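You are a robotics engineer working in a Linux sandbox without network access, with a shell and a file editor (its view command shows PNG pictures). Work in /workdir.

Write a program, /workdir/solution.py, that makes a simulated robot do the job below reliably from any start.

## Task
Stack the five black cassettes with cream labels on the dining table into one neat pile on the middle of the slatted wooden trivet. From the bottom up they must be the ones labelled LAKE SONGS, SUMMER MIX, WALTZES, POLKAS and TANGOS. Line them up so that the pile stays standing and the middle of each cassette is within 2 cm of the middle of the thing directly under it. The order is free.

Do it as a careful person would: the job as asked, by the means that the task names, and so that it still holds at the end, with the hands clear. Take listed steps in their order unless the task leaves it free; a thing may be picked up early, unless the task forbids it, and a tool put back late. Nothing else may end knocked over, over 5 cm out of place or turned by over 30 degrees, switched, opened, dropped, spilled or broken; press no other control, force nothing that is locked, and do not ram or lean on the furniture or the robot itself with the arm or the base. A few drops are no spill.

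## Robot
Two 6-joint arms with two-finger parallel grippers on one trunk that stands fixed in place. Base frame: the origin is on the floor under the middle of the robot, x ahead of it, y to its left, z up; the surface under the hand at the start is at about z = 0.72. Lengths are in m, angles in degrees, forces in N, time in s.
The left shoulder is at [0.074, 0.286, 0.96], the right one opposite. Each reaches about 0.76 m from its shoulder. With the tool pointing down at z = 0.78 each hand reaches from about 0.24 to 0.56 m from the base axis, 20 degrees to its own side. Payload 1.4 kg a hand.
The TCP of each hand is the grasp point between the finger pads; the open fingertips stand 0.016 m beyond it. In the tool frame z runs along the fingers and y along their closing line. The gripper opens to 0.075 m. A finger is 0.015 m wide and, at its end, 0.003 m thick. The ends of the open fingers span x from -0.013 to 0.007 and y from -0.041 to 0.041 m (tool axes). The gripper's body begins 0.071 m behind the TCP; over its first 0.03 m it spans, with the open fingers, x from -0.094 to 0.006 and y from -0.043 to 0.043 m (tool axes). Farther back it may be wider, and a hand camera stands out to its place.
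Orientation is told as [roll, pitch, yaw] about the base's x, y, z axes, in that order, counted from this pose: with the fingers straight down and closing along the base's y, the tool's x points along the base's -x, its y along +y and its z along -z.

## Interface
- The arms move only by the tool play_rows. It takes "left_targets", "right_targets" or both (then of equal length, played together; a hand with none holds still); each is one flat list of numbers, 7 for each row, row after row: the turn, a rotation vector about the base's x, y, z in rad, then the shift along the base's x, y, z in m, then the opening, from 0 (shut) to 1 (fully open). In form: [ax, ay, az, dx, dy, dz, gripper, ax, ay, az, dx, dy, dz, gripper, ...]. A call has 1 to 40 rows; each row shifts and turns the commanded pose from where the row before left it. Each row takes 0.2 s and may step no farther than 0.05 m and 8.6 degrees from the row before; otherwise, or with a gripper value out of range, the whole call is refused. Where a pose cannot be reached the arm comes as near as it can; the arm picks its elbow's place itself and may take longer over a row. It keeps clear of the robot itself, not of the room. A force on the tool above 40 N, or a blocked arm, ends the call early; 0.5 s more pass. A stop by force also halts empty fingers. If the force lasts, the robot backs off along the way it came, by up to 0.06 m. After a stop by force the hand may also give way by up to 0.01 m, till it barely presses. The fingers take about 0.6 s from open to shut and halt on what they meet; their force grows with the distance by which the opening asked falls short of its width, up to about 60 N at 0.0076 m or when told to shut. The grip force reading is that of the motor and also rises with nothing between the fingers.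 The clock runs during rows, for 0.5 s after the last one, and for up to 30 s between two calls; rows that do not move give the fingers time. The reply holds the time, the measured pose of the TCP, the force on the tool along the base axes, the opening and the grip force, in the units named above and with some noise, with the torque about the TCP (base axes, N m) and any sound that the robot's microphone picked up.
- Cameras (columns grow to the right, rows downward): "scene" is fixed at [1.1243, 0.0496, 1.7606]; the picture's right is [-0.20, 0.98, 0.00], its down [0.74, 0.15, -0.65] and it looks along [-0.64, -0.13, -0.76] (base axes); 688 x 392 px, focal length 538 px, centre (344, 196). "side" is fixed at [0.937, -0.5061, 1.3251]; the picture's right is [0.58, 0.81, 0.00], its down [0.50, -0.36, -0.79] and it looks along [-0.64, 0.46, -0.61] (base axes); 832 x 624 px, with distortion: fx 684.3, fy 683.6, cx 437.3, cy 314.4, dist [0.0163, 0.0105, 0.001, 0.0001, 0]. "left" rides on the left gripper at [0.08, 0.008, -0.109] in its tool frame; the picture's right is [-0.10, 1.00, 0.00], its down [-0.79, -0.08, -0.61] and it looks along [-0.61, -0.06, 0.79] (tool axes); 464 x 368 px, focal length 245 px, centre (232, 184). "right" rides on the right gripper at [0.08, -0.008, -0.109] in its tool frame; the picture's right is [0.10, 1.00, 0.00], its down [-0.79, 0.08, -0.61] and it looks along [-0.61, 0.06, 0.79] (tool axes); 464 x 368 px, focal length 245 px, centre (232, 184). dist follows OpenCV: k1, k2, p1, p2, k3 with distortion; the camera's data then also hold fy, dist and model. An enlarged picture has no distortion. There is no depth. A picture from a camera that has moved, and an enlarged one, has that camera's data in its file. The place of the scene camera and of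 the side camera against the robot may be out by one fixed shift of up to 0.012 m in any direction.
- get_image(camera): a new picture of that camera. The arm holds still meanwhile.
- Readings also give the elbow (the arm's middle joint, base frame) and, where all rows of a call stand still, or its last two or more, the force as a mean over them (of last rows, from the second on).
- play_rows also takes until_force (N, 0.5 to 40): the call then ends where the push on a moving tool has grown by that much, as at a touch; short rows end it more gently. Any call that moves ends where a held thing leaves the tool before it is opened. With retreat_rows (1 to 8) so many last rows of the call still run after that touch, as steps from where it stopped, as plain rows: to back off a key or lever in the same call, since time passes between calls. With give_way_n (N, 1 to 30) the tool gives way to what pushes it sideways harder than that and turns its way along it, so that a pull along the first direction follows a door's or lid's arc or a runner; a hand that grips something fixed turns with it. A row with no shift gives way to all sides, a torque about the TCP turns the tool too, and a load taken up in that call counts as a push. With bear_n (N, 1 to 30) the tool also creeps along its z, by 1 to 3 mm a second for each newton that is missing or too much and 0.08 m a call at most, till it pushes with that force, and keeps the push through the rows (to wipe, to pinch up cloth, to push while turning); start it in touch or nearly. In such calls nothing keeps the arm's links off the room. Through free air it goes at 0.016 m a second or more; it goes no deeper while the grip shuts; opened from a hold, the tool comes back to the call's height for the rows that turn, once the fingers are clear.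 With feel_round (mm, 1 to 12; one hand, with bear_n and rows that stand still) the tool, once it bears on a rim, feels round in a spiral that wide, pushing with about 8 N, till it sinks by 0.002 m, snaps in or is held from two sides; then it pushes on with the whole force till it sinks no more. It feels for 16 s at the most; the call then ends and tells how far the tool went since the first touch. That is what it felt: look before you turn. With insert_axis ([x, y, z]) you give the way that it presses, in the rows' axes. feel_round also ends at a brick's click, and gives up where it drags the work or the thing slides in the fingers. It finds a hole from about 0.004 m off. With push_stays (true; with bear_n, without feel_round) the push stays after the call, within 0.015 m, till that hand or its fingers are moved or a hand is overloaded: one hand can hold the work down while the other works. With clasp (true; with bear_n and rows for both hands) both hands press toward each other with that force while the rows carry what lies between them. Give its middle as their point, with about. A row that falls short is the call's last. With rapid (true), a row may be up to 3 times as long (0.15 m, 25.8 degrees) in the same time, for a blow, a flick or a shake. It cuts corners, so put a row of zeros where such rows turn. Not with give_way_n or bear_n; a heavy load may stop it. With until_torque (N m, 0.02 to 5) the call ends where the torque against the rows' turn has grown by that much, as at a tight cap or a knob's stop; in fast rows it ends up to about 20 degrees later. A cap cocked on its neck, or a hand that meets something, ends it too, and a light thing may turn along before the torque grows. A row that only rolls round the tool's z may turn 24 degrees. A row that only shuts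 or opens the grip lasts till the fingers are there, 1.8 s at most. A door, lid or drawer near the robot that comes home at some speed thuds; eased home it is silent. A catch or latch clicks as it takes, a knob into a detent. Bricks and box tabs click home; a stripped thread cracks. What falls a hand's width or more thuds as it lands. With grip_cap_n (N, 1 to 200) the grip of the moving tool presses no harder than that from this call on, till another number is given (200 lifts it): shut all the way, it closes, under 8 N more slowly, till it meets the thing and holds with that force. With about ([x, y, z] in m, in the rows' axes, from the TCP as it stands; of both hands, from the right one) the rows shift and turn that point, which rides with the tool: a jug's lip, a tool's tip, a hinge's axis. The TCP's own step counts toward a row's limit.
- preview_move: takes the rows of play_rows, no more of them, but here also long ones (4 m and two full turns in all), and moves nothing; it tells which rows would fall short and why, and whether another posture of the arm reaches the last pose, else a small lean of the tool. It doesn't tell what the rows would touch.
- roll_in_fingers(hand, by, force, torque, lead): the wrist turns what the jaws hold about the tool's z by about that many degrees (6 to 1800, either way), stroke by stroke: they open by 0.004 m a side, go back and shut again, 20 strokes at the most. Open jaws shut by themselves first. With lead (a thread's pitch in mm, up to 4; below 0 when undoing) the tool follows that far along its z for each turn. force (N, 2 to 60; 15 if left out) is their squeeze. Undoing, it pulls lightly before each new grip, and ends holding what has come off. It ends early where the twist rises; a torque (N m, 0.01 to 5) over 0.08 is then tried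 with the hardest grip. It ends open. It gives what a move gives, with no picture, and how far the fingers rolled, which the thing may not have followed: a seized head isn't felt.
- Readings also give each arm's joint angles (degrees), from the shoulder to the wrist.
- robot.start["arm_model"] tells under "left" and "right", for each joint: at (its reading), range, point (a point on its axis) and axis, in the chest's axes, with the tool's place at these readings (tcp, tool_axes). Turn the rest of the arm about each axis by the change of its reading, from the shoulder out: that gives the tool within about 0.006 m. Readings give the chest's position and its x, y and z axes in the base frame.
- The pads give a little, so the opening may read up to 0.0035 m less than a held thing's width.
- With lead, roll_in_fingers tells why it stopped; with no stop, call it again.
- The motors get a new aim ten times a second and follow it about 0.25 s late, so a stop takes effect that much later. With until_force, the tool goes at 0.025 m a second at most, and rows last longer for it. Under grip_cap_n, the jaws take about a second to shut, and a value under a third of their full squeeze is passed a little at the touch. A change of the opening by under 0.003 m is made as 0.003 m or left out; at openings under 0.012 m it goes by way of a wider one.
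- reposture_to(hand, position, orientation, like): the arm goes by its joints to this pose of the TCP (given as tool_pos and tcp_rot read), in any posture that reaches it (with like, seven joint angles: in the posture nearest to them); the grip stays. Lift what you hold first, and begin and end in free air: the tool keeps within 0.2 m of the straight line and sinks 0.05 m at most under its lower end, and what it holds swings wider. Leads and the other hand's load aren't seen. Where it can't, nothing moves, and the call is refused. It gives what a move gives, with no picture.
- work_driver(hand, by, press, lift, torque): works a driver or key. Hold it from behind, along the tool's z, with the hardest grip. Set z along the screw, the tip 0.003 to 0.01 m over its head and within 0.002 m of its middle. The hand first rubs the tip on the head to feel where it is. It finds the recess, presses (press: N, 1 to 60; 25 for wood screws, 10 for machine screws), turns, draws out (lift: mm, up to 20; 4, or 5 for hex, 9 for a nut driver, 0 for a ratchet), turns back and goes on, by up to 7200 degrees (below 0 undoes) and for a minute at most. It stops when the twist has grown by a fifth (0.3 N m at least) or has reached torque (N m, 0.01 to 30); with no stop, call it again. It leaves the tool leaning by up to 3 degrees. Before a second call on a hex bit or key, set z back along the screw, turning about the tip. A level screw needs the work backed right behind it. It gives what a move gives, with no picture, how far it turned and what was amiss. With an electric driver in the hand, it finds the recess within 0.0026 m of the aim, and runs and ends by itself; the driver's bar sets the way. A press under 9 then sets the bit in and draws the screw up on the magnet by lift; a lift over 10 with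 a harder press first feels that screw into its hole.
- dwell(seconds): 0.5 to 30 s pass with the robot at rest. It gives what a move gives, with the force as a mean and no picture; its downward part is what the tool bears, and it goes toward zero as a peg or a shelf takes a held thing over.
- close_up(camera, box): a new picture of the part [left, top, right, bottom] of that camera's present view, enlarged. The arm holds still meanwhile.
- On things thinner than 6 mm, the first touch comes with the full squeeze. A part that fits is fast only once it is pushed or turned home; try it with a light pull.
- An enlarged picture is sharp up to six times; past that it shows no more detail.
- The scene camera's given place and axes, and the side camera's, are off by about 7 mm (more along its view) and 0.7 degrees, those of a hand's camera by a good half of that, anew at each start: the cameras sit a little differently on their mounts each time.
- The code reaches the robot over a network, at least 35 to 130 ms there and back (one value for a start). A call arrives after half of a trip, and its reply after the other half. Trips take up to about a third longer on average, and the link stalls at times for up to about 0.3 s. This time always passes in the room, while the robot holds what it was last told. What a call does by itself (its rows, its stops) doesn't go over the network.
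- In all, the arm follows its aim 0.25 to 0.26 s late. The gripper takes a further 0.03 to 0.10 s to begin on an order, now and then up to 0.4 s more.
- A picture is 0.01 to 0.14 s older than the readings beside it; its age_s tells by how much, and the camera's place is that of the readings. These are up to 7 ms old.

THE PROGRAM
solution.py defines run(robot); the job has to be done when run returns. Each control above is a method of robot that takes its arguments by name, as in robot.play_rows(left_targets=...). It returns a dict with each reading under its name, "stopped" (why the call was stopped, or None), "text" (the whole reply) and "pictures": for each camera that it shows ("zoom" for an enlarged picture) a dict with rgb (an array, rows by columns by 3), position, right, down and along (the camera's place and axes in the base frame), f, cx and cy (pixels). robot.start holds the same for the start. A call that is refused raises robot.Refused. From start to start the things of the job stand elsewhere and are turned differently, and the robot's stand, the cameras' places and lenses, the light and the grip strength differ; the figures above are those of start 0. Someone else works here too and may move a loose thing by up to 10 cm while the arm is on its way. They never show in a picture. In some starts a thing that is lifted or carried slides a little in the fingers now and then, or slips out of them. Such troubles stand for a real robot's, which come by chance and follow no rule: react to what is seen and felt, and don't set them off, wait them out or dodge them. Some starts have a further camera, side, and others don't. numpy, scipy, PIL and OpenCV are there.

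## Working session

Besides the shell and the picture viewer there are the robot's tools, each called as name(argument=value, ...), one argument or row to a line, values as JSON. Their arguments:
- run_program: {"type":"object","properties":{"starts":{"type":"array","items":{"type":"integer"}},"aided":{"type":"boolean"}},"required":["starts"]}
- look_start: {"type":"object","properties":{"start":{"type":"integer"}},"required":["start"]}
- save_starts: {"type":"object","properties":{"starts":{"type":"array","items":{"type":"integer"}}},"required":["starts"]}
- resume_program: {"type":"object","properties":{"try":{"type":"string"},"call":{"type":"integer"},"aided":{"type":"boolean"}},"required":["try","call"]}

Start 0 reads:
t: 0.0
left_tool_pos: [0.2698, 0.0345, 0.9906]
left_tcp_rot: [-0.5, 0.1, -0.2]
left_ft_force: [0.1, -0.4, 0.1]
left_wrist_torque: [-0.03, -0.02, 0.03]
left_width: 0.075
left_grip_force: 0.1
left_joint angles: [46.1, 21.1, 0.0, 77.1, 81.5, 89.6, 45.9]
left_elbow: [0.1402, 0.2171, 1.2061]
right_tool_pos: [0.3116, -0.2439, 0.9397]
right_tcp_rot: [-0.3, -0.2, -0.1]
right_ft_force: [-0.4, -0.5, 0.4]
right_wrist_torque: [0.01, -0.01, 0.0]
right_width: 0.075
right_grip_force: 0.0
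right_joint angles: [10.9, 6.9, 0.0, 106.4, 66.6, 90.4, 11.0]
right_elbow: [0.111, -0.2899, 1.2221]
chest position: [-0.0001, -0.0, 0.9601]
chest axes: [[1.0, -0.0002, 0.0], [0.0002, 1.0, 0.0], [0.0, 0.0, 1.0]]
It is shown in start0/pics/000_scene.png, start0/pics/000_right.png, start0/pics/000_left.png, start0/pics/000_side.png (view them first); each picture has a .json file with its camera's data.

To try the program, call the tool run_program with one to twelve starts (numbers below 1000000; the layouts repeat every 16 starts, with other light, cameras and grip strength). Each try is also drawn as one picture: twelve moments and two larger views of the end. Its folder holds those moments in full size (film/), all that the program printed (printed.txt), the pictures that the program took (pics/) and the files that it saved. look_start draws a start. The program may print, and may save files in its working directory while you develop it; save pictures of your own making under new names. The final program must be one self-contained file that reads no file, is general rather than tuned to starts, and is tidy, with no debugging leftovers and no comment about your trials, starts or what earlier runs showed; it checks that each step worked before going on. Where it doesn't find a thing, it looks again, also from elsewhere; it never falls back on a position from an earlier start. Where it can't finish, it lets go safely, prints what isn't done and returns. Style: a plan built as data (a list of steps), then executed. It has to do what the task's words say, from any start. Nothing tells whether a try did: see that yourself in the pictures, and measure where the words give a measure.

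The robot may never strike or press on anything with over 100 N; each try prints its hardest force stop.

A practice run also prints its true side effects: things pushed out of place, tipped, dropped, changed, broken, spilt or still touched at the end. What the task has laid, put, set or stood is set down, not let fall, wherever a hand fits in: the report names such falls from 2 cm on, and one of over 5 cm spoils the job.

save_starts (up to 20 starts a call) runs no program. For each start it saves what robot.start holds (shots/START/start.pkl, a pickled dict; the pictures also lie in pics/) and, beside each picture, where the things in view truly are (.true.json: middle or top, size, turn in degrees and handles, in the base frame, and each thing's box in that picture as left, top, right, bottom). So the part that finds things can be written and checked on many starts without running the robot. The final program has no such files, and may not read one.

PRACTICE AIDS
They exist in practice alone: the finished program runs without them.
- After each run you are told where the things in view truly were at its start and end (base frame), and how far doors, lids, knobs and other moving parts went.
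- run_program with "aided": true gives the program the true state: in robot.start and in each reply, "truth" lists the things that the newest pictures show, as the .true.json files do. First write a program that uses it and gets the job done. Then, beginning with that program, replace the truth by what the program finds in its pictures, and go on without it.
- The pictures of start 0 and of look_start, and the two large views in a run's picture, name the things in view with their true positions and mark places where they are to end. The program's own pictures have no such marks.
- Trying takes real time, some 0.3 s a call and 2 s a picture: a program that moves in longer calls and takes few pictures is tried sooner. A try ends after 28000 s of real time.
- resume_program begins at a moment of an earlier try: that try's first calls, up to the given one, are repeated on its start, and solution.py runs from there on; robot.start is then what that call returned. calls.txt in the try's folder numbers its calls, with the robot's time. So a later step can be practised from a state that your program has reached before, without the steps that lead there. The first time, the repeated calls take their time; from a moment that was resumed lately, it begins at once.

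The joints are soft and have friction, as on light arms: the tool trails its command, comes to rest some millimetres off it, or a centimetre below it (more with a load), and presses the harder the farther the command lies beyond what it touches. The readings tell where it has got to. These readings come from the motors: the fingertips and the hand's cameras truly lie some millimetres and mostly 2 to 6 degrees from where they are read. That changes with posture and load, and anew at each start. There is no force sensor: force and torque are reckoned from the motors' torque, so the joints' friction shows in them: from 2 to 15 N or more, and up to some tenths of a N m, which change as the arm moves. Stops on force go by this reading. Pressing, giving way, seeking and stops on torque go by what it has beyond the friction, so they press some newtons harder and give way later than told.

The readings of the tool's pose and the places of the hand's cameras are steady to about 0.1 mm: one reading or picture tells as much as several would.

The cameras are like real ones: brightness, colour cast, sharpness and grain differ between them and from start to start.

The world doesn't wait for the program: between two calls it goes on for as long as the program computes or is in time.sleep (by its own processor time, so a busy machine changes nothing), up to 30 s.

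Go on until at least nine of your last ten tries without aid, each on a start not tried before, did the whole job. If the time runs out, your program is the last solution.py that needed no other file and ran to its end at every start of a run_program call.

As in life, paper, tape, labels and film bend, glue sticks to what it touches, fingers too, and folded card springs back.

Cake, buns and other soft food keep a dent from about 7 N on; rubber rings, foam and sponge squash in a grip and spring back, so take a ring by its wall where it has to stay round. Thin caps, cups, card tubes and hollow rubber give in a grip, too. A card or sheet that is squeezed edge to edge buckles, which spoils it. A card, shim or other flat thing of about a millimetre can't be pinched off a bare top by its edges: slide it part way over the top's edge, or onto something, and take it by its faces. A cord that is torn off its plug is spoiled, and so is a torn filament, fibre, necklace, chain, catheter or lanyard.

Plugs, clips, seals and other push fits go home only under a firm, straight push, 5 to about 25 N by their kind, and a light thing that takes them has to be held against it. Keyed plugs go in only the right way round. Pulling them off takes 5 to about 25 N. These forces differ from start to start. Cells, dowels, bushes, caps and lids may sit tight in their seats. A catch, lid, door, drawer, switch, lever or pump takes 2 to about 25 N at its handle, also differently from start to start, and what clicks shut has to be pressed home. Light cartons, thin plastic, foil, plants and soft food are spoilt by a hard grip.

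```bash
cd /workdir; ls -laR . | head -50; cat start0/pics/*.json; nproc; free -g; python3 -c "import cv2,scipy,numpy,PIL,sys;print(sys.version,cv2.__version__,scipy.__version__,numpy.__version__,PIL.__version__)"; pip list 2>/dev/null
```

```text
.:
total 16
drwxr-xr-x  4 agent agent 4096 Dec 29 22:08 .
drwxr-xr-x 22 root  root  4096 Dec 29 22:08 ..
drwxr-xr-x  2 agent agent 4096 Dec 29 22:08 pics
drwxr-xr-x  3 agent agent 4096 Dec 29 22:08 start0

./pics:
total 8
drwxr-xr-x 2 agent agent 4096 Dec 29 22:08 .
drwxr-xr-x 4 agent agent 4096 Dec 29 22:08 ..

./start0:
total 12
drwxr-xr-x 3 agent agent 4096 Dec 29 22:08 .
drwxr-xr-x 4 agent agent 4096 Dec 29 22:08 ..
drwxr-xr-x 2 agent agent 4096 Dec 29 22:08 pics

./start0/pics:
total 1560
drwxr-xr-x 2 agent agent   4096 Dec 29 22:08 .
drwxr-xr-x 3 agent agent   4096 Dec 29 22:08 ..
-rw-r--r-- 1 agent agent    199 Jan  1  1970 000_left.json
-rw-r--r-- 1 agent agent 244092 Jan  1  1970 000_left.png
-rw-r--r-- 1 agent agent    198 Jan  1  1970 000_right.json
-rw-r--r-- 1 agent agent 257697 Jan  1  1970 000_right.png
-rw-r--r-- 1 agent agent    198 Jan  1  1970 000_scene.json
-rw-r--r-- 1 agent agent 415646 Jan  1  1970 000_scene.png
-rw-r--r-- 1 agent agent    269 Jan  1  1970 000_side.json
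-rw-r--r-- 1 agent agent 648021 Jan  1  1970 000_side.png
{"position": [0.1899, 0.0432, 1.0992], "right": [0.1006, 0.9949, -0.0083], "down": [0.7878, -0.0746, 0.6113], "along": [0.6075, -0.068, -0.7914], "f": 245.3, "cx": 232.0, "cy": 184.0, "age_s": 0.096}{"position": [0.2313, -0.2505, 1.0494], "right": [-0.0966, 0.9953, -0.0052], "down": [0.7854, 0.0795, 0.6139], "along": [0.6115, 0.0553, -0.7894], "f": 245.3, "cx": 232.0, "cy": 184.0, "age_s": 0.1}{"position": [1.1243, 0.0496, 1.7606], "right": [-0.2034, 0.9791, 0.0], "down": [0.7443, 0.1546, -0.6497], "along": [-0.6361, -0.1321, -0.7602], "f": 538.5, "cx": 344.0, "cy": 196.0, "age_s": 0.111}{"position": [0.937, -0.5061, 1.3251], "right": [0.581, 0.8139, 0.0], "down": [0.4991, -0.3562, -0.79], "along": [-0.643, 0.4589, -0.6132], "f": 684.3, "cx": 437.3, "cy": 314.4, "fy": 683.6, "dist": [0.0163, 0.0105, 0.001, 0.0001, 0], "model": "radial", "age_s": 0.105}2
               total        used        free      shared  buff/cache   available
Mem:               3           0           3           0           0           3
Swap:              0           0           0
3.13.15 (main, Aug  5 2026, 12:25:43) [GCC 15.3.0] 4.12.0 1.16.1 2.3.5 12.3.0
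```

View /workdir/start0/pics/000_scene.png

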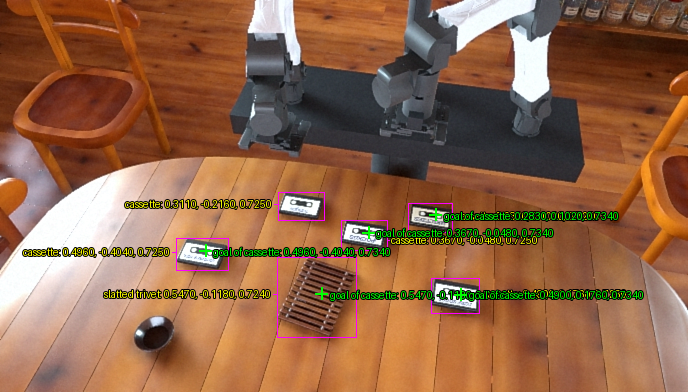

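View /workdir/start0/pics/000_side.png

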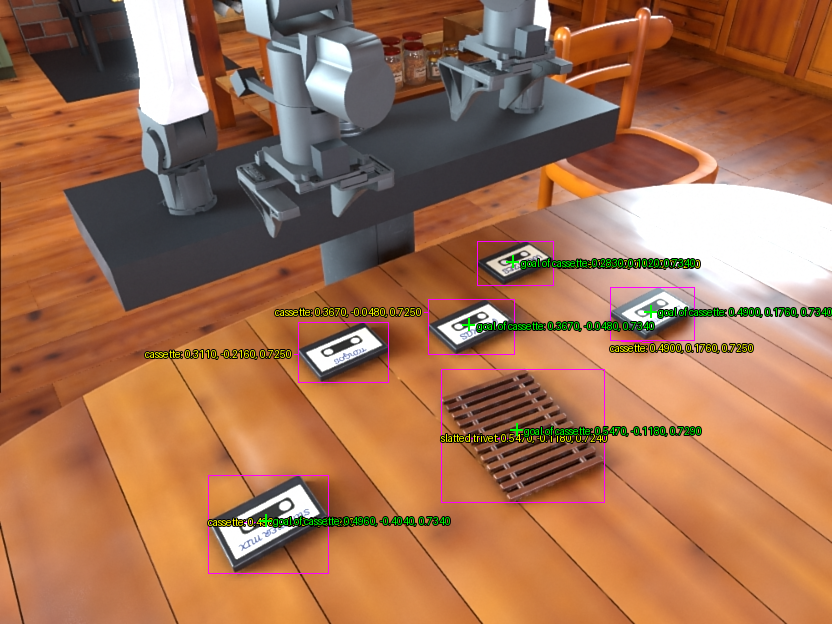

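View /workdir/start0/pics/000_left.png

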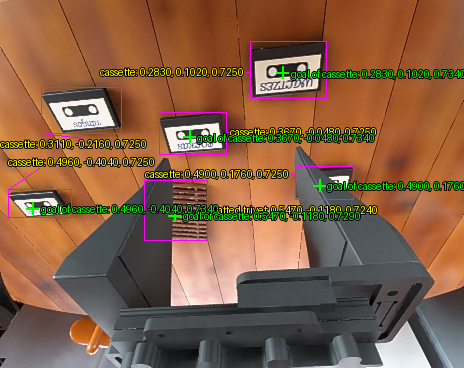

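View /workdir/start0/pics/000_right.png

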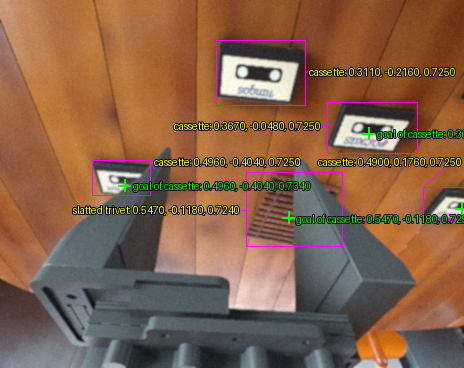

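save_starts(
  starts=[0,1,2,3,4,5,6,7,8,9,10,11,12,13,14,15],
)

```text
shots/0: start.pkl, pics/000_scene.true.json, pics/000_right.true.json, pics/000_left.true.json, pics/000_side.true.json
shots/1: start.pkl, pics/000_scene.true.json, pics/000_right.true.json, pics/000_left.true.json, pics/000_side.true.json
shots/2: start.pkl, pics/000_scene.true.json, pics/000_right.true.json, pics/000_left.true.json, pics/000_side.true.json
shots/3: start.pkl, pics/000_scene.true.json, pics/000_right.true.json, pics/000_left.true.json, pics/000_side.true.json
shots/4: start.pkl, pics/000_scene.true.json, pics/000_right.true.json, pics/000_left.true.json, pics/000_side.true.json
shots/5: start.pkl, pics/000_scene.true.json, pics/000_right.true.json, pics/000_left.true.json, pics/000_side.true.json
shots/6: start.pkl, pics/000_scene.true.json, pics/000_right.true.json, pics/000_left.true.json, pics/000_side.true.json
shots/7: start.pkl, pics/000_scene.true.json, pics/000_right.true.json, pics/000_left.true.json, pics/000_side.true.json
shots/8: start.pkl, pics/000_scene.true.json, pics/000_right.true.json, pics/000_left.true.json, pics/000_side.true.json
shots/9: start.pkl, pics/000_scene.true.json, pics/000_right.true.json, pics/000_left.true.json, pics/000_side.true.json
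shots/10: start.pkl, pics/000_scene.true.json, pics/000_right.true.json, pics/000_left.true.json, pics/000_side.true.json
shots/11: start.pkl, pics/000_scene.true.json, pics/000_right.true.json, pics/000_left.true.json, pics/000_side.true.json
shots/12: start.pkl, pics/000_scene.true.json, pics/000_right.true.json, pics/000_left.true.json, pics/000_side.true.json
shots/13: start.pkl, pics/000_scene.true.json, pics/000_right.true.json, pics/000_left.true.json, pics/000_side.true.json
shots/14: start.pkl, pics/000_scene.true.json, pics/000_right.true.json, pics/000_left.true.json, pics/000_side.true.json
shots/15: start.pkl, pics/000_scene.true.json, pics/000_right.true.json, pics/000_left.true.json, pics/000_side.true.json
```

```bash
cd /workdir; ls shots/0 shots/0/pics; cat shots/0/pics/000_scene.true.json; echo; python3 -c "
import pickle
s=pickle.load(open('shots/0/start.pkl','rb'))
for k,v in s.items():
    if k=='pictures':
        for c,p in v.items(): print(c,{a:(b if a!='rgb' else b.shape) for a,b in p.items()})
    else: print(k,repr(v))
"
```

```text
shots/0:
pics
start.pkl

shots/0/pics:
000_left.json
000_left.png
000_left.true.json
000_right.json
000_right.png
000_right.true.json
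000_scene.json
000_scene.png
000_scene.true.json
000_side.json
000_side.png
000_side.true.json
{"time_s": 0.0, "things": [{"name": "cassette", "centre": [0.49, 0.176, 0.725], "size": [0.1, 0.064, 0.011], "yaw": -90.0, "tilt": 0, "foot_top_z": [0.72, 0.731], "box": [431, 278, 479, 313]}, {"name": "slatted trivet", "centre": [0.547, -0.118, 0.724], "size": [0.164, 0.12, 0.008], "yaw": 171.0, "tilt": 0, "foot_top_z": [0.72, 0.728], "box": [277, 257, 356, 337]}, {"name": "cassette", "centre": [0.496, -0.404, 0.725], "size": [0.1, 0.064, 0.011], "yaw": -90.0, "tilt": 0, "foot_top_z": [0.72, 0.731], "box": [176, 238, 228, 270]}, {"name": "cassette", "centre": [0.283, 0.102, 0.725], "size": [0.1, 0.064, 0.011], "yaw": -90.0, "tilt": 0, "foot_top_z": [0.72, 0.731], "box": [408, 203, 452, 232]}, {"name": "cassette", "centre": [0.367, -0.048, 0.725], "size": [0.1, 0.064, 0.011], "yaw": -90.0, "tilt": 0, "foot_top_z": [0.72, 0.731], "box": [341, 220, 387, 250]}, {"name": "cassette", "centre": [0.311, -0.216, 0.725], "size": [0.1, 0.064, 0.011], "yaw": -90.0, "tilt": 0, "foot_top_z": [0.72, 0.731], "box": [278, 192, 324, 220]}]}
stopped None
text 't: 0.0\nleft_tool_pos: [0.2698, 0.0345, 0.9906]\nleft_tcp_rot: [-0.5, 0.1, -0.2]\nleft_ft_force: [0.1, -0.4, 0.1]\nleft_wrist_torque: [-0.03, -0.02, 0.03]\nleft_width: 0.075\nleft_grip_force: 0.1\nleft_joint angles: [46.1, 21.1, 0.0, 77.1, 81.5, 89.6, 45.9]\nleft_elbow: [0.1402, 0.2171, 1.2061]\nright_tool_pos: [0.3116, -0.2439, 0.9397]\nright_tcp_rot: [-0.3, -0.2, -0.1]\nright_ft_force: [-0.4, -0.5, 0.4]\nright_wrist_torque: [0.01, -0.01, 0.0]\nright_width: 0.075\nright_grip_force: 0.0\nright_joint angles: [10.9, 6.9, 0.0, 106.4, 66.6, 90.4, 11.0]\nright_elbow: [0.111, -0.2899, 1.2221]\nchest position: [-0.0001, -0.0, 0.9601]\nchest axes: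 [[1.0, -0.0002, 0.0], [0.0002, 1.0, 0.0], [0.0, 0.0, 1.0]]'
t 0.0
left_tool_pos [0.2698, 0.0345, 0.9906]
left_tcp_rot [-0.5, 0.1, -0.2]
left_ft_force [0.1, -0.4, 0.1]
left_wrist_torque [-0.03, -0.02, 0.03]
left_width 0.075
left_grip_force 0.1
left_joint angles [46.1, 21.1, 0.0, 77.1, 81.5, 89.6, 45.9]
left_elbow [0.1402, 0.2171, 1.2061]
right_tool_pos [0.3116, -0.2439, 0.9397]
right_tcp_rot [-0.3, -0.2, -0.1]
right_ft_force [-0.4, -0.5, 0.4]
right_wrist_torque [0.01, -0.01, 0.0]
right_width 0.075
right_grip_force 0.0
right_joint angles [10.9, 6.9, 0.0, 106.4, 66.6, 90.4, 11.0]
right_elbow [0.111, -0.2899, 1.2221]
chest position [-0.0001, -0.0, 0.9601]
chest axes [[1.0, -0.0002, 0.0], [0.0002, 1.0, 0.0], [0.0, 0.0, 1.0]]
scene {'position': array([1.1243, 0.0496, 1.7606]), 'right': array([-0.2034,  0.9791,  0.    ]), 'down': array([ 0.7443,  0.1546, -0.6497]), 'along': array([-0.6361, -0.1321, -0.7602]), 'f': 538.5, 'cx': 344.0, 'cy': 196.0, 'age_s': 0.111, 'rgb': (392, 688, 3)}
right {'position': array([ 0.2313, -0.2505,  1.0494]), 'right': array([-0.0966,  0.9953, -0.0052]), 'down': array([0.7854, 0.0795, 0.6139]), 'along': array([ 0.6115,  0.0553, -0.7894]), 'f': 245.3, 'cx': 232.0, 'cy': 184.0, 'age_s': 0.1, 'rgb': (368, 464, 3)}
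left {'position': array([0.1899, 0.0432, 1.0992]), 'right': array([ 0.1006,  0.9949, -0.0083]), 'down': array([ 0.7878, -0.0746,  0.6113]), 'along': array([ 0.6075, -0.068 , -0.7914]), 'f': 245.3, 'cx': 232.0, 'cy': 184.0, 'age_s': 0.096, 'rgb': (368, 464, 3)}
side {'position': array([ 0.937 , -0.5061,  1.3251]), 'right': array([0.581 , 0.8139, 0.    ]), 'down': array([ 0.4991, -0.3562, -0.79  ]), 'along': array([-0.643 ,  0.4589, -0.6132]), 'f': 684.3, 'cx': 437.3, 'cy': 314.4, 'fy': 683.6, 'dist': array([0.0163, 0.0105, 0.001 , 0.0001, 0.    ]), 'model': 'radial', 'age_s': 0.105, 'rgb': (624, 832, 3)}
arm_model {'left': {'at': [46.1, 21.08, 0.0, 77.11, 81.49, 89.62, 45.93], 'range': [[-148.0, 173.0], [-88.0, 118.0], [0.0, 0.0], [2.0, 175.0], [-88.0, 88.0], [2.0, 178.0], [-118.0, 118.0]], 'point': [[0.06, 0.3, -0.0409], [0.0739, 0.2856, 0.0], [0.0739, 0.2856, 0.0], [0.1397, 0.2171, 0.2463], [0.3138, 0.0363, 0.2708], [0.3415, 0.0075, 0.197], [0.314, 0.0357, 0.1615]], 'axis': [[0.0, 0.0, -1.0], [0.7205, 0.6934, 0.0], [0.0, 0.0, 0.0], [0.7205, 0.6934, 0.0], [0.7205, 0.6934, 0.0], [0.6934, -0.7205, 0.0055], [0.001, 0.0085, 1.0]], 'slides': [False, False, False, False, False, False, False], 'tcp': [0.2699, 0.0347, 0.0305], 'tool_axes': [[-1.0, 0.003, 0.0009], [0.003, 1.0, -0.0085], [-0.001, -0.0085, -1.0]]}, 'right': {'at': [10.94, 6.86, 0.0, 106.44, 66.56, 90.36, 11.0], 'range': [[-148.0, 173.0], [-88.0, 118.0], [0.0, 0.0], [2.0, 175.0], [-88.0, 88.0], [2.0, 178.0], [-118.0, 118.0]], 'point': [[0.06, -0.3, -0.0409], [0.0796, -0.2962, 0.0], [0.0796, -0.2962, 0.0], [0.1106, -0.2902, 0.2621], [0.3548, -0.243, 0.2203], [0.3938, -0.2355, 0.1464], [0.3551, -0.2432, 0.111]], 'axis': [[0.0, 0.0, 1.0], [-0.1898, 0.9818, 0.0], [0.0, 0.0, 0.0], [-0.1898, 0.9818, 0.0], [-0.1898, 0.9818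, 0.0], [-0.9818, -0.1898, -0.0023], [0.0035, -0.0057, -1.0]], 'slides': [False, False, False, False, False, False, False], 'tcp': [0.3116, -0.2439, -0.0202], 'tool_axes': [[-1.0, 0.001, -0.0035], [0.001, 1.0, -0.0057], [0.0035, -0.0057, -1.0]]}}
```

```bash
cd /workdir; cat > show.py <<'E'
import pickle,json,numpy as np,cv2,sys
def load(i): return pickle.load(open(f'shots/{i}/start.pkl','rb'))
def truth(i):
    out=[]
    import glob
    for f in sorted(glob.glob(f'shots/{i}/pics/*.true.json')):
        for t in json.load(open(f))['things']:
            if not any(o['name']==t['name'] and o['centre']==t['centre'] for o in out): out.append(t)
    return out
if __name__=='__main__':
    for i in range(16):
        s=load(i)
        print(i,list(s['pictures']),s['left_tool_pos'],s['right_tool_pos'],s['chest position'],s['left_tcp_rot'],s['right_tcp_rot'])
        for c,p in s['pictures'].items(): print('    cam',c,p['rgb'].shape,p['position'],p['f'],p.get('dist'))
        for t in truth(i): print('      ',t['name'],t['centre'],t['size'],t['yaw'],t['tilt'],t['foot_top_z'])
E
python3 show.py
python3 - <<'E'
from show import *
for k in range(2):
    ims=[cv2.resize(load(i)['pictures']['scene']['rgb'],(688,392)) for i in range(8*k,8*k+8)]
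    g=np.vstack([np.hstack(ims[j:j+2]) for j in range(0,8,2)])
    cv2.imwrite(f'pics/scenes{k}.png',g[...,::-1])
E
```

```text
0 ['scene', 'right', 'left', 'side'] [0.2698, 0.0345, 0.9906] [0.3116, -0.2439, 0.9397] [-0.0001, -0.0, 0.9601] [-0.5, 0.1, -0.2] [-0.3, -0.2, -0.1]
    cam scene (392, 688, 3) [1.1243 0.0496 1.7606] 538.5 None
    cam right (368, 464, 3) [ 0.2313 -0.2505  1.0494] 245.3 None
    cam left (368, 464, 3) [0.1899 0.0432 1.0992] 245.3 None
    cam side (624, 832, 3) [ 0.937  -0.5061  1.3251] 684.3 [0.0163 0.0105 0.001  0.0001 0.    ]
       cassette [0.49, 0.176, 0.725] [0.1, 0.064, 0.011] -90.0 0 [0.72, 0.731]
       slatted trivet [0.547, -0.118, 0.724] [0.164, 0.12, 0.008] 171.0 0 [0.72, 0.728]
       cassette [0.496, -0.404, 0.725] [0.1, 0.064, 0.011] -90.0 0 [0.72, 0.731]
       cassette [0.283, 0.102, 0.725] [0.1, 0.064, 0.011] -90.0 0 [0.72, 0.731]
       cassette [0.367, -0.048, 0.725] [0.1, 0.064, 0.011] -90.0 0 [0.72, 0.731]
       cassette [0.311, -0.216, 0.725] [0.1, 0.064, 0.011] -90.0 0 [0.72, 0.731]
1 ['scene', 'right', 'left', 'side'] [0.354, 0.1794, 0.9374] [0.3641, -0.1522, 0.9344] [-0.0, -0.0001, 0.9601] [0.0, -0.8, -0.1] [0.5, -0.1, 0.0]
    cam scene (392, 688, 3) [0.803  0.0228 1.5086] 454.6 None
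    cam right (368, 464, 3) [ 0.283  -0.1611  1.0441] 245.3 None
    cam left (368, 464, 3) [0.2728 0.1873 1.0447] 245.3 None
    cam side (624, 832, 3) [ 1.5221 -0.3871  1.7858] 872.1 [0.0163 0.0105 0.001  0.0001 0.    ]
       cassette [0.468, 0.169, 0.725] [0.1, 0.064, 0.011] -90.0 0 [0.72, 0.731]
       slatted trivet [0.535, 0.003, 0.724] [0.164, 0.12, 0.008] -102.0 0 [0.72, 0.728]
       cassette [0.535, -0.197, 0.725] [0.1, 0.064, 0.011] -90.0 0 [0.72, 0.731]
       cassette [0.386, 0.15, 0.725] [0.1, 0.064, 0.011] -90.0 0 [0.72, 0.731]
       cassette [0.325, 0.028, 0.725] [0.1, 0.064, 0.011] -90.0 0 [0.72, 0.731]
       cassette [0.349, -0.166, 0.725] [0.1, 0.064, 0.011] -90.0 0 [0.72, 0.731]
2 ['scene', 'right', 'left', 'side'] [0.2713, 0.4489, 1.0063] [0.4072, -0.2149, 0.923] [0.0001, 0.0001, 0.9602] [0.7, 0.1, 0.2] [0.4, 0.1, 0.0]
    cam scene (392, 688, 3) [ 1.0346 -0.1304  1.3867] 496.8 None
    cam right (368, 464, 3) [ 0.3278 -0.2235  1.0329] 245.3 None
    cam left (368, 464, 3) [0.1909 0.4552 1.1151] 245.3 None
    cam side (624, 832, 3) [0.9969 0.4542 1.3045] 691.0 [0.0163 0.0105 0.001  0.0001 0.    ]
       cassette [0.48, 0.241, 0.725] [0.1, 0.064, 0.011] -90.0 0 [0.72, 0.731]
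       slatted trivet [0.525, 0.025, 0.724] [0.164, 0.12, 0.008] 63.0 0 [0.72, 0.728]
       cassette [0.476, -0.301, 0.725] [0.1, 0.064, 0.011] -90.0 0 [0.72, 0.731]
       cassette [0.277, 0.091, 0.725] [0.1, 0.064, 0.011] -90.0 0 [0.72, 0.731]
       cassette [0.353, -0.042, 0.725] [0.1, 0.064, 0.011] -90.0 0 [0.72, 0.731]
       cassette [0.387, -0.168, 0.725] [0.1, 0.064, 0.011] -90.0 0 [0.72, 0.731]
3 ['scene', 'right', 'left', 'side'] [0.3199, 0.0995, 0.9698] [0.2874, -0.17, 1.0007] [-0.0001, 0.0001, 0.9601] [-0.1, -0.7, -0.2] [0.2, 0.0, -0.2]
    cam scene (392, 688, 3) [1.0152 0.2836 1.328 ] 538.5 None
    cam right (368, 464, 3) [ 0.2077 -0.1782  1.1104] 245.3 None
    cam left (368, 464, 3) [0.2382 0.1079 1.0775] 245.3 None
    cam side (624, 832, 3) [ 0.9256 -0.5525  1.3267] 671.1 [0.0163 0.0105 0.001  0.0001 0.    ]
       cassette [0.43, 0.256, 0.725] [0.1, 0.064, 0.011] -90.0 0 [0.72, 0.731]
       slatted trivet [0.555, -0.043, 0.724] [0.164, 0.12, 0.008] 99.0 0 [0.72, 0.728]
       cassette [0.523, -0.389, 0.725] [0.1, 0.064, 0.011] -90.0 0 [0.72, 0.731]
       cassette [0.311, 0.169, 0.725] [0.1, 0.064, 0.011] -90.0 0 [0.72, 0.731]
       cassette [0.311, -0.024, 0.725] [0.1, 0.064, 0.011] -90.0 0 [0.72, 0.731]
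       cassette [0.331, -0.3, 0.725] [0.1, 0.064, 0.011] -90.0 0 [0.72, 0.731]
4 ['scene', 'right', 'left', 'side'] [0.2746, 0.4521, 0.9997] [0.2953, -0.1549, 0.9731] [-0.0, -0.0, 0.9599] [0.7, 0.0, 0.3] [0.5, -0.1, 0.1]
    cam scene (392, 688, 3) [0.6871 0.7861 1.3259] 527.5 None
    cam right (368, 464, 3) [ 0.2154 -0.1645  1.0828] 245.3 None
    cam left (368, 464, 3) [0.194  0.4586 1.1083] 245.3 None
    cam side (624, 832, 3) [ 1.1648 -0.1692  1.3247] 726.1 [0.0163 0.0105 0.001  0.0001 0.    ]
       cassette [0.546, 0.268, 0.725] [0.1, 0.064, 0.011] -90.0 0 [0.72, 0.731]
       slatted trivet [0.67, -0.052, 0.724] [0.164, 0.12, 0.008] -137.0 0 [0.72, 0.728]
       cassette [0.542, -0.27, 0.725] [0.1, 0.064, 0.011] -90.0 0 [0.72, 0.731]
       cassette [0.378, 0.098, 0.725] [0.1, 0.064, 0.011] -90.0 0 [0.72, 0.731]
       cassette [0.477, -0.023, 0.725] [0.1, 0.064, 0.011] -90.0 0 [0.72, 0.731]
       cassette [0.402, -0.201, 0.725] [0.1, 0.064, 0.011] -90.0 0 [0.72, 0.731]
5 ['scene', 'right', 'left', 'side'] [0.2619, 0.4611, 1.0039] [0.2924, -0.1589, 1.0169] [0.0001, 0.0, 0.9599] [0.8, 0.2, 0.2] [0.3, 0.2, -0.1]
    cam scene (392, 688, 3) [ 1.1699 -0.1752  1.7902] 538.5 None
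    cam right (368, 464, 3) [ 0.2127 -0.1679  1.1269] 245.3 None
    cam left (368, 464, 3) [0.1821 0.4675 1.1131] 245.3 None
    cam side (624, 832, 3) [0.7444 0.553  1.5347] 758.8 [0.0163 0.0105 0.001  0.0001 0.    ]
       cassette [0.561, 0.255, 0.725] [0.1, 0.064, 0.011] -90.0 0 [0.72, 0.731]
       slatted trivet [0.556, 0.018, 0.724] [0.164, 0.12, 0.008] 178.0 0 [0.72, 0.728]
       cassette [0.551, -0.26, 0.725] [0.1, 0.064, 0.011] -90.0 0 [0.72, 0.731]
       cassette [0.31, 0.182, 0.725] [0.1, 0.064, 0.011] -90.0 0 [0.72, 0.731]
       cassette [0.312, 0.018, 0.725] [0.1, 0.064, 0.011] -90.0 0 [0.72, 0.731]
       cassette [0.418, -0.218, 0.725] [0.1, 0.064, 0.011] -90.0 0 [0.72, 0.731]
6 ['scene', 'right', 'left', 'side'] [0.2684, 0.4561, 0.9583] [0.3599, -0.1599, 0.9338] [0.0002, 0.0001, 0.9601] [0.7, 0.2, 0.3] [0.4, 0.0, 0.1]
    cam scene (392, 688, 3) [ 0.8639 -0.2561  1.509 ] 414.0 None
    cam right (368, 464, 3) [ 0.2793 -0.1684  1.0436] 245.3 None
    cam left (368, 464, 3) [0.1891 0.4623 1.0677] 245.3 None
    cam side (624, 832, 3) [0.9327 0.4451 1.4288] 729.4 [0.0163 0.0105 0.001  0.0001 0.    ]
       cassette [0.513, 0.223, 0.725] [0.1, 0.064, 0.011] -90.0 0 [0.72, 0.731]
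       slatted trivet [0.584, -0.04, 0.724] [0.164, 0.12, 0.008] -171.0 0 [0.72, 0.728]
       cassette [0.491, -0.257, 0.725] [0.1, 0.064, 0.011] -90.0 0 [0.72, 0.731]
       cassette [0.326, 0.143, 0.725] [0.1, 0.064, 0.011] -90.0 0 [0.72, 0.731]
       cassette [0.431, 0.03, 0.725] [0.1, 0.064, 0.011] -90.0 0 [0.72, 0.731]
       cassette [0.404, -0.199, 0.725] [0.1, 0.064, 0.011] -90.0 0 [0.72, 0.731]
7 ['scene', 'right', 'left', 'side'] [0.275, 0.4456, 1.0045] [0.2931, -0.1586, 0.993] [0.0001, 0.0001, 0.9601] [0.8, 0.1, 0.1] [0.6, -0.1, 0.0]
    cam scene (392, 688, 3) [1.0098 0.3977 1.497 ] 538.5 None
    cam right (368, 464, 3) [ 0.2129 -0.1667  1.1028] 245.3 None
    cam left (368, 464, 3) [0.1949 0.4511 1.1132] 245.3 None
    cam side (624, 832, 3) [ 1.3011 -0.5136  1.6154] 872.1 [0.0163 0.0105 0.001  0.0001 0.    ]
       cassette [0.583, 0.26, 0.725] [0.1, 0.064, 0.011] -90.0 0 [0.72, 0.731]
       slatted trivet [0.682, 0.013, 0.724] [0.164, 0.12, 0.008] 144.0 0 [0.72, 0.728]
       cassette [0.613, -0.299, 0.725] [0.1, 0.064, 0.011] -90.0 0 [0.72, 0.731]
       cassette [0.482, 0.097, 0.725] [0.1, 0.064, 0.011] -90.0 0 [0.72, 0.731]
       cassette [0.392, -0.065, 0.725] [0.1, 0.064, 0.011] -90.0 0 [0.72, 0.731]
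       cassette [0.421, -0.268, 0.725] [0.1, 0.064, 0.011] -90.0 0 [0.72, 0.731]
8 ['scene', 'right', 'left', 'side'] [0.363, 0.483, 0.9083] [0.2904, -0.1641, 0.9862] [-0.0, -0.0001, 0.9599] [0.5, 0.6, 0.0] [0.4, 0.0, -0.1]
    cam scene (392, 688, 3) [ 1.     -0.129   1.4812] 448.3 None
    cam right (368, 464, 3) [ 0.2105 -0.1725  1.0956] 245.3 None
    cam left (368, 464, 3) [0.2835 0.4899 1.018 ] 245.3 None
    cam side (624, 832, 3) [0.7505 0.5917 1.4816] 745.2 [0.0163 0.0105 0.001  0.0001 0.    ]
       cassette [0.563, 0.244, 0.725] [0.1, 0.064, 0.011] -90.0 0 [0.72, 0.731]
       slatted trivet [0.561, -0.067, 0.724] [0.164, 0.12, 0.008] -14.0 0 [0.72, 0.728]
       cassette [0.478, -0.334, 0.725] [0.1, 0.064, 0.011] -90.0 0 [0.72, 0.731]
       cassette [0.265, 0.08, 0.725] [0.1, 0.064, 0.011] -90.0 0 [0.72, 0.731]
       cassette [0.411, -0.09, 0.725] [0.1, 0.064, 0.011] -90.0 0 [0.72, 0.731]
       cassette [0.278, -0.242, 0.725] [0.1, 0.064, 0.011] -90.0 0 [0.72, 0.731]
9 ['scene', 'right', 'left', 'side'] [0.2726, 0.4506, 0.9703] [0.3631, -0.1486, 0.9469] [-0.0001, 0.0001, 0.9602] [0.6, 0.4, 0.0] [0.1, 0.6, 0.1]
    cam scene (392, 688, 3) [ 0.7812 -0.3379  1.5576] 407.7 None
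    cam right (368, 464, 3) [ 0.2847 -0.1568  1.0577] 245.3 None
    cam left (368, 464, 3) [0.1941 0.4579 1.078 ] 245.3 None
    cam side (624, 832, 3) [0.8266 0.5748 1.3975] 798.3 [0.0163 0.0105 0.001  0.0001 0.    ]
       cassette [0.565, 0.215, 0.725] [0.1, 0.064, 0.011] -90.0 0 [0.72, 0.731]
       slatted trivet [0.573, -0.042, 0.724] [0.164, 0.12, 0.008] 86.0 0 [0.72, 0.728]
       cassette [0.468, -0.323, 0.725] [0.1, 0.064, 0.011] -90.0 0 [0.72, 0.731]
       cassette [0.322, 0.162, 0.725] [0.1, 0.064, 0.011] -90.0 0 [0.72, 0.731]
       cassette [0.425, 0.045, 0.725] [0.1, 0.064, 0.011] -90.0 0 [0.72, 0.731]
       cassette [0.343, -0.229, 0.725] [0.1, 0.064, 0.011] -90.0 0 [0.72, 0.731]
10 ['scene', 'right', 'left', 'side'] [0.3242, 0.0778, 0.9534] [0.3495, -0.1826, 0.9378] [-0.0001, 0.0001, 0.9601] [-0.9, -0.3, -0.2] [0.5, -0.1, 0.0]
    cam scene (392, 688, 3) [1.0614 0.0371 1.3053] 462.8 None
    cam right (368, 464, 3) [ 0.2685 -0.1912  1.0476] 245.3 None
    cam left (368, 464, 3) [0.2441 0.0879 1.0614] 245.3 None
    cam side (624, 832, 3) [ 1.3359 -0.3179  2.0791] 872.1 [0.0163 0.0105 0.001  0.0001 0.    ]
       cassette [0.531, 0.243, 0.725] [0.1, 0.064, 0.011] -90.0 0 [0.72, 0.731]
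       slatted trivet [0.59, -0.068, 0.724] [0.164, 0.12, 0.008] -159.0 0 [0.72, 0.728]
       cassette [0.447, -0.328, 0.725] [0.1, 0.064, 0.011] -90.0 0 [0.72, 0.731]
       cassette [0.404, 0.224, 0.725] [0.1, 0.064, 0.011] -90.0 0 [0.72, 0.731]
       cassette [0.297, -0.087, 0.725] [0.1, 0.064, 0.011] -90.0 0 [0.72, 0.731]
       cassette [0.303, -0.252, 0.725] [0.1, 0.064, 0.011] -90.0 0 [0.72, 0.731]
11 ['scene', 'right', 'left', 'side'] [0.2758, 0.4455, 0.9538] [0.3809, -0.2072, 0.9407] [-0.0003, 0.0001, 0.9598] [0.6, 0.4, 0.2] [0.5, -0.1, 0.0]
    cam scene (392, 688, 3) [0.7457 0.6829 1.3924] 538.5 None
    cam right (368, 464, 3) [ 0.3023 -0.2154  1.0489] 245.3 None
    cam left (368, 464, 3) [0.1962 0.4518 1.0629] 245.3 None
    cam side (624, 832, 3) [ 0.7411 -0.3726  1.5632] 616.5 [0.0163 0.0105 0.001  0.0001 0.    ]
       cassette [0.49, 0.254, 0.725] [0.1, 0.064, 0.011] -90.0 0 [0.72, 0.731]
       slatted trivet [0.595, -0.01, 0.724] [0.164, 0.12, 0.008] -157.0 0 [0.72, 0.728]
       cassette [0.554, -0.275, 0.725] [0.1, 0.064, 0.011] -90.0 0 [0.72, 0.731]
       cassette [0.356, 0.143, 0.725] [0.1, 0.064, 0.011] -90.0 0 [0.72, 0.731]
       cassette [0.42, -0.113, 0.725] [0.1, 0.064, 0.011] -90.0 0 [0.72, 0.731]
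       cassette [0.466, -0.253, 0.725] [0.1, 0.064, 0.011] -90.0 0 [0.72, 0.731]
12 ['scene', 'right', 'left', 'side'] [0.3059, 0.5501, 0.9439] [0.3139, -0.1151, 0.9881] [-0.0, 0.0002, 0.96] [0.8, -0.1, 0.1] [-0.1, -0.4, 0.1]
    cam scene (392, 688, 3) [ 0.9878 -0.307   1.3992] 418.3 None
    cam right (368, 464, 3) [ 0.2334 -0.1231  1.0973] 245.3 None
    cam left (368, 464, 3) [0.2252 0.5566 1.0523] 245.3 None
    cam side (624, 832, 3) [1.1116 0.4902 1.323 ] 730.1 [0.0163 0.0105 0.001  0.0001 0.    ]
       cassette [0.605, 0.268, 0.725] [0.1, 0.064, 0.011] -90.0 0 [0.72, 0.731]
       slatted trivet [0.66, 0.016, 0.724] [0.164, 0.12, 0.008] 32.0 0 [0.72, 0.728]
       cassette [0.544, -0.21, 0.725] [0.1, 0.064, 0.011] -90.0 0 [0.72, 0.731]
       cassette [0.399, 0.235, 0.725] [0.1, 0.064, 0.011] -90.0 0 [0.72, 0.731]
       cassette [0.37, 0.054, 0.725] [0.1, 0.064, 0.011] -90.0 0 [0.72, 0.731]
       cassette [0.39, -0.084, 0.725] [0.1, 0.064, 0.011] -90.0 0 [0.72, 0.731]
13 ['scene', 'right', 'left', 'side'] [0.2657, 0.4619, 0.9836] [0.3704, -0.1345, 0.9256] [0.0002, -0.0001, 0.9601] [0.7, 0.1, 0.2] [0.5, -0.2, 0.1]
    cam scene (392, 688, 3) [ 1.0559 -0.6152  1.7811] 538.5 None
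    cam right (368, 464, 3) [ 0.2907 -0.1441  1.0352] 245.3 None
    cam left (368, 464, 3) [0.1854 0.4683 1.0921] 245.3 None
    cam side (624, 832, 3) [0.4286 0.697  1.5345] 668.1 [0.0163 0.0105 0.001  0.0001 0.    ]
       cassette [0.55, 0.324, 0.725] [0.1, 0.064, 0.011] -90.0 0 [0.72, 0.731]
       slatted trivet [0.593, -0.013, 0.724] [0.164, 0.12, 0.008] -163.0 0 [0.72, 0.728]
       cassette [0.615, -0.34, 0.725] [0.1, 0.064, 0.011] -90.0 0 [0.72, 0.731]
       cassette [0.423, 0.146, 0.725] [0.1, 0.064, 0.011] -90.0 0 [0.72, 0.731]
       cassette [0.393, -0.017, 0.725] [0.1, 0.064, 0.011] -90.0 0 [0.72, 0.731]
       cassette [0.403, -0.139, 0.725] [0.1, 0.064, 0.011] -90.0 0 [0.72, 0.731]
14 ['scene', 'right', 'left', 'side'] [0.3461, 0.4985, 0.9229] [0.3366, -0.2051, 0.9083] [-0.0002, -0.0001, 0.9603] [0.9, 0.0, 0.2] [0.3, 0.0, -0.1]
    cam scene (392, 688, 3) [0.5618 0.565  1.6301] 538.5 None
    cam right (368, 464, 3) [ 0.2562 -0.2143  1.0181] 245.3 None
    cam left (368, 464, 3) [0.2658 0.5049 1.0313] 245.3 None
    cam side (624, 832, 3) [ 0.8848 -0.1182  1.629 ] 777.4 [0.0163 0.0105 0.001  0.0001 0.    ]
       cassette [0.446, 0.194, 0.725] [0.1, 0.064, 0.011] -90.0 0 [0.72, 0.731]
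       slatted trivet [0.557, -0.05, 0.724] [0.164, 0.12, 0.008] -131.0 0 [0.72, 0.728]
       cassette [0.531, -0.322, 0.725] [0.1, 0.064, 0.011] -90.0 0 [0.72, 0.731]
       cassette [0.359, 0.148, 0.725] [0.1, 0.064, 0.011] -90.0 0 [0.72, 0.731]
       cassette [0.327, -0.032, 0.725] [0.1, 0.064, 0.011] -90.0 0 [0.72, 0.731]
       cassette [0.414, -0.184, 0.725] [0.1, 0.064, 0.011] -90.0 0 [0.72, 0.731]
15 ['scene', 'right', 'left', 'side'] [0.2677, 0.4545, 0.997] [0.3412, -0.1972, 0.9581] [-0.0001, -0.0001, 0.96] [0.7, 0.1, 0.3] [0.5, -0.1, 0.0]
    cam scene (392, 688, 3) [0.6286 0.6147 1.5221] 417.6 None
    cam right (368, 464, 3) [ 0.2608 -0.2062  1.0677] 245.3 None
    cam left (368, 464, 3) [0.1879 0.4608 1.1058] 245.3 None
    cam side (624, 832, 3) [ 0.8922 -0.3821  1.4709] 671.8 [0.0163 0.0105 0.001  0.0001 0.    ]
       cassette [0.544, 0.32, 0.725] [0.1, 0.064, 0.011] -90.0 0 [0.72, 0.731]
       slatted trivet [0.593, -0.115, 0.724] [0.164, 0.12, 0.008] -26.0 0 [0.72, 0.728]
       cassette [0.511, -0.294, 0.725] [0.1, 0.064, 0.011] -90.0 0 [0.72, 0.731]
       cassette [0.409, 0.136, 0.725] [0.1, 0.064, 0.011] -90.0 0 [0.72, 0.731]
       cassette [0.328, -0.012, 0.725] [0.1, 0.064, 0.011] -90.0 0 [0.72, 0.731]
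       cassette [0.399, -0.137, 0.725] [0.1, 0.064, 0.011] -90.0 0 [0.72, 0.731]
```

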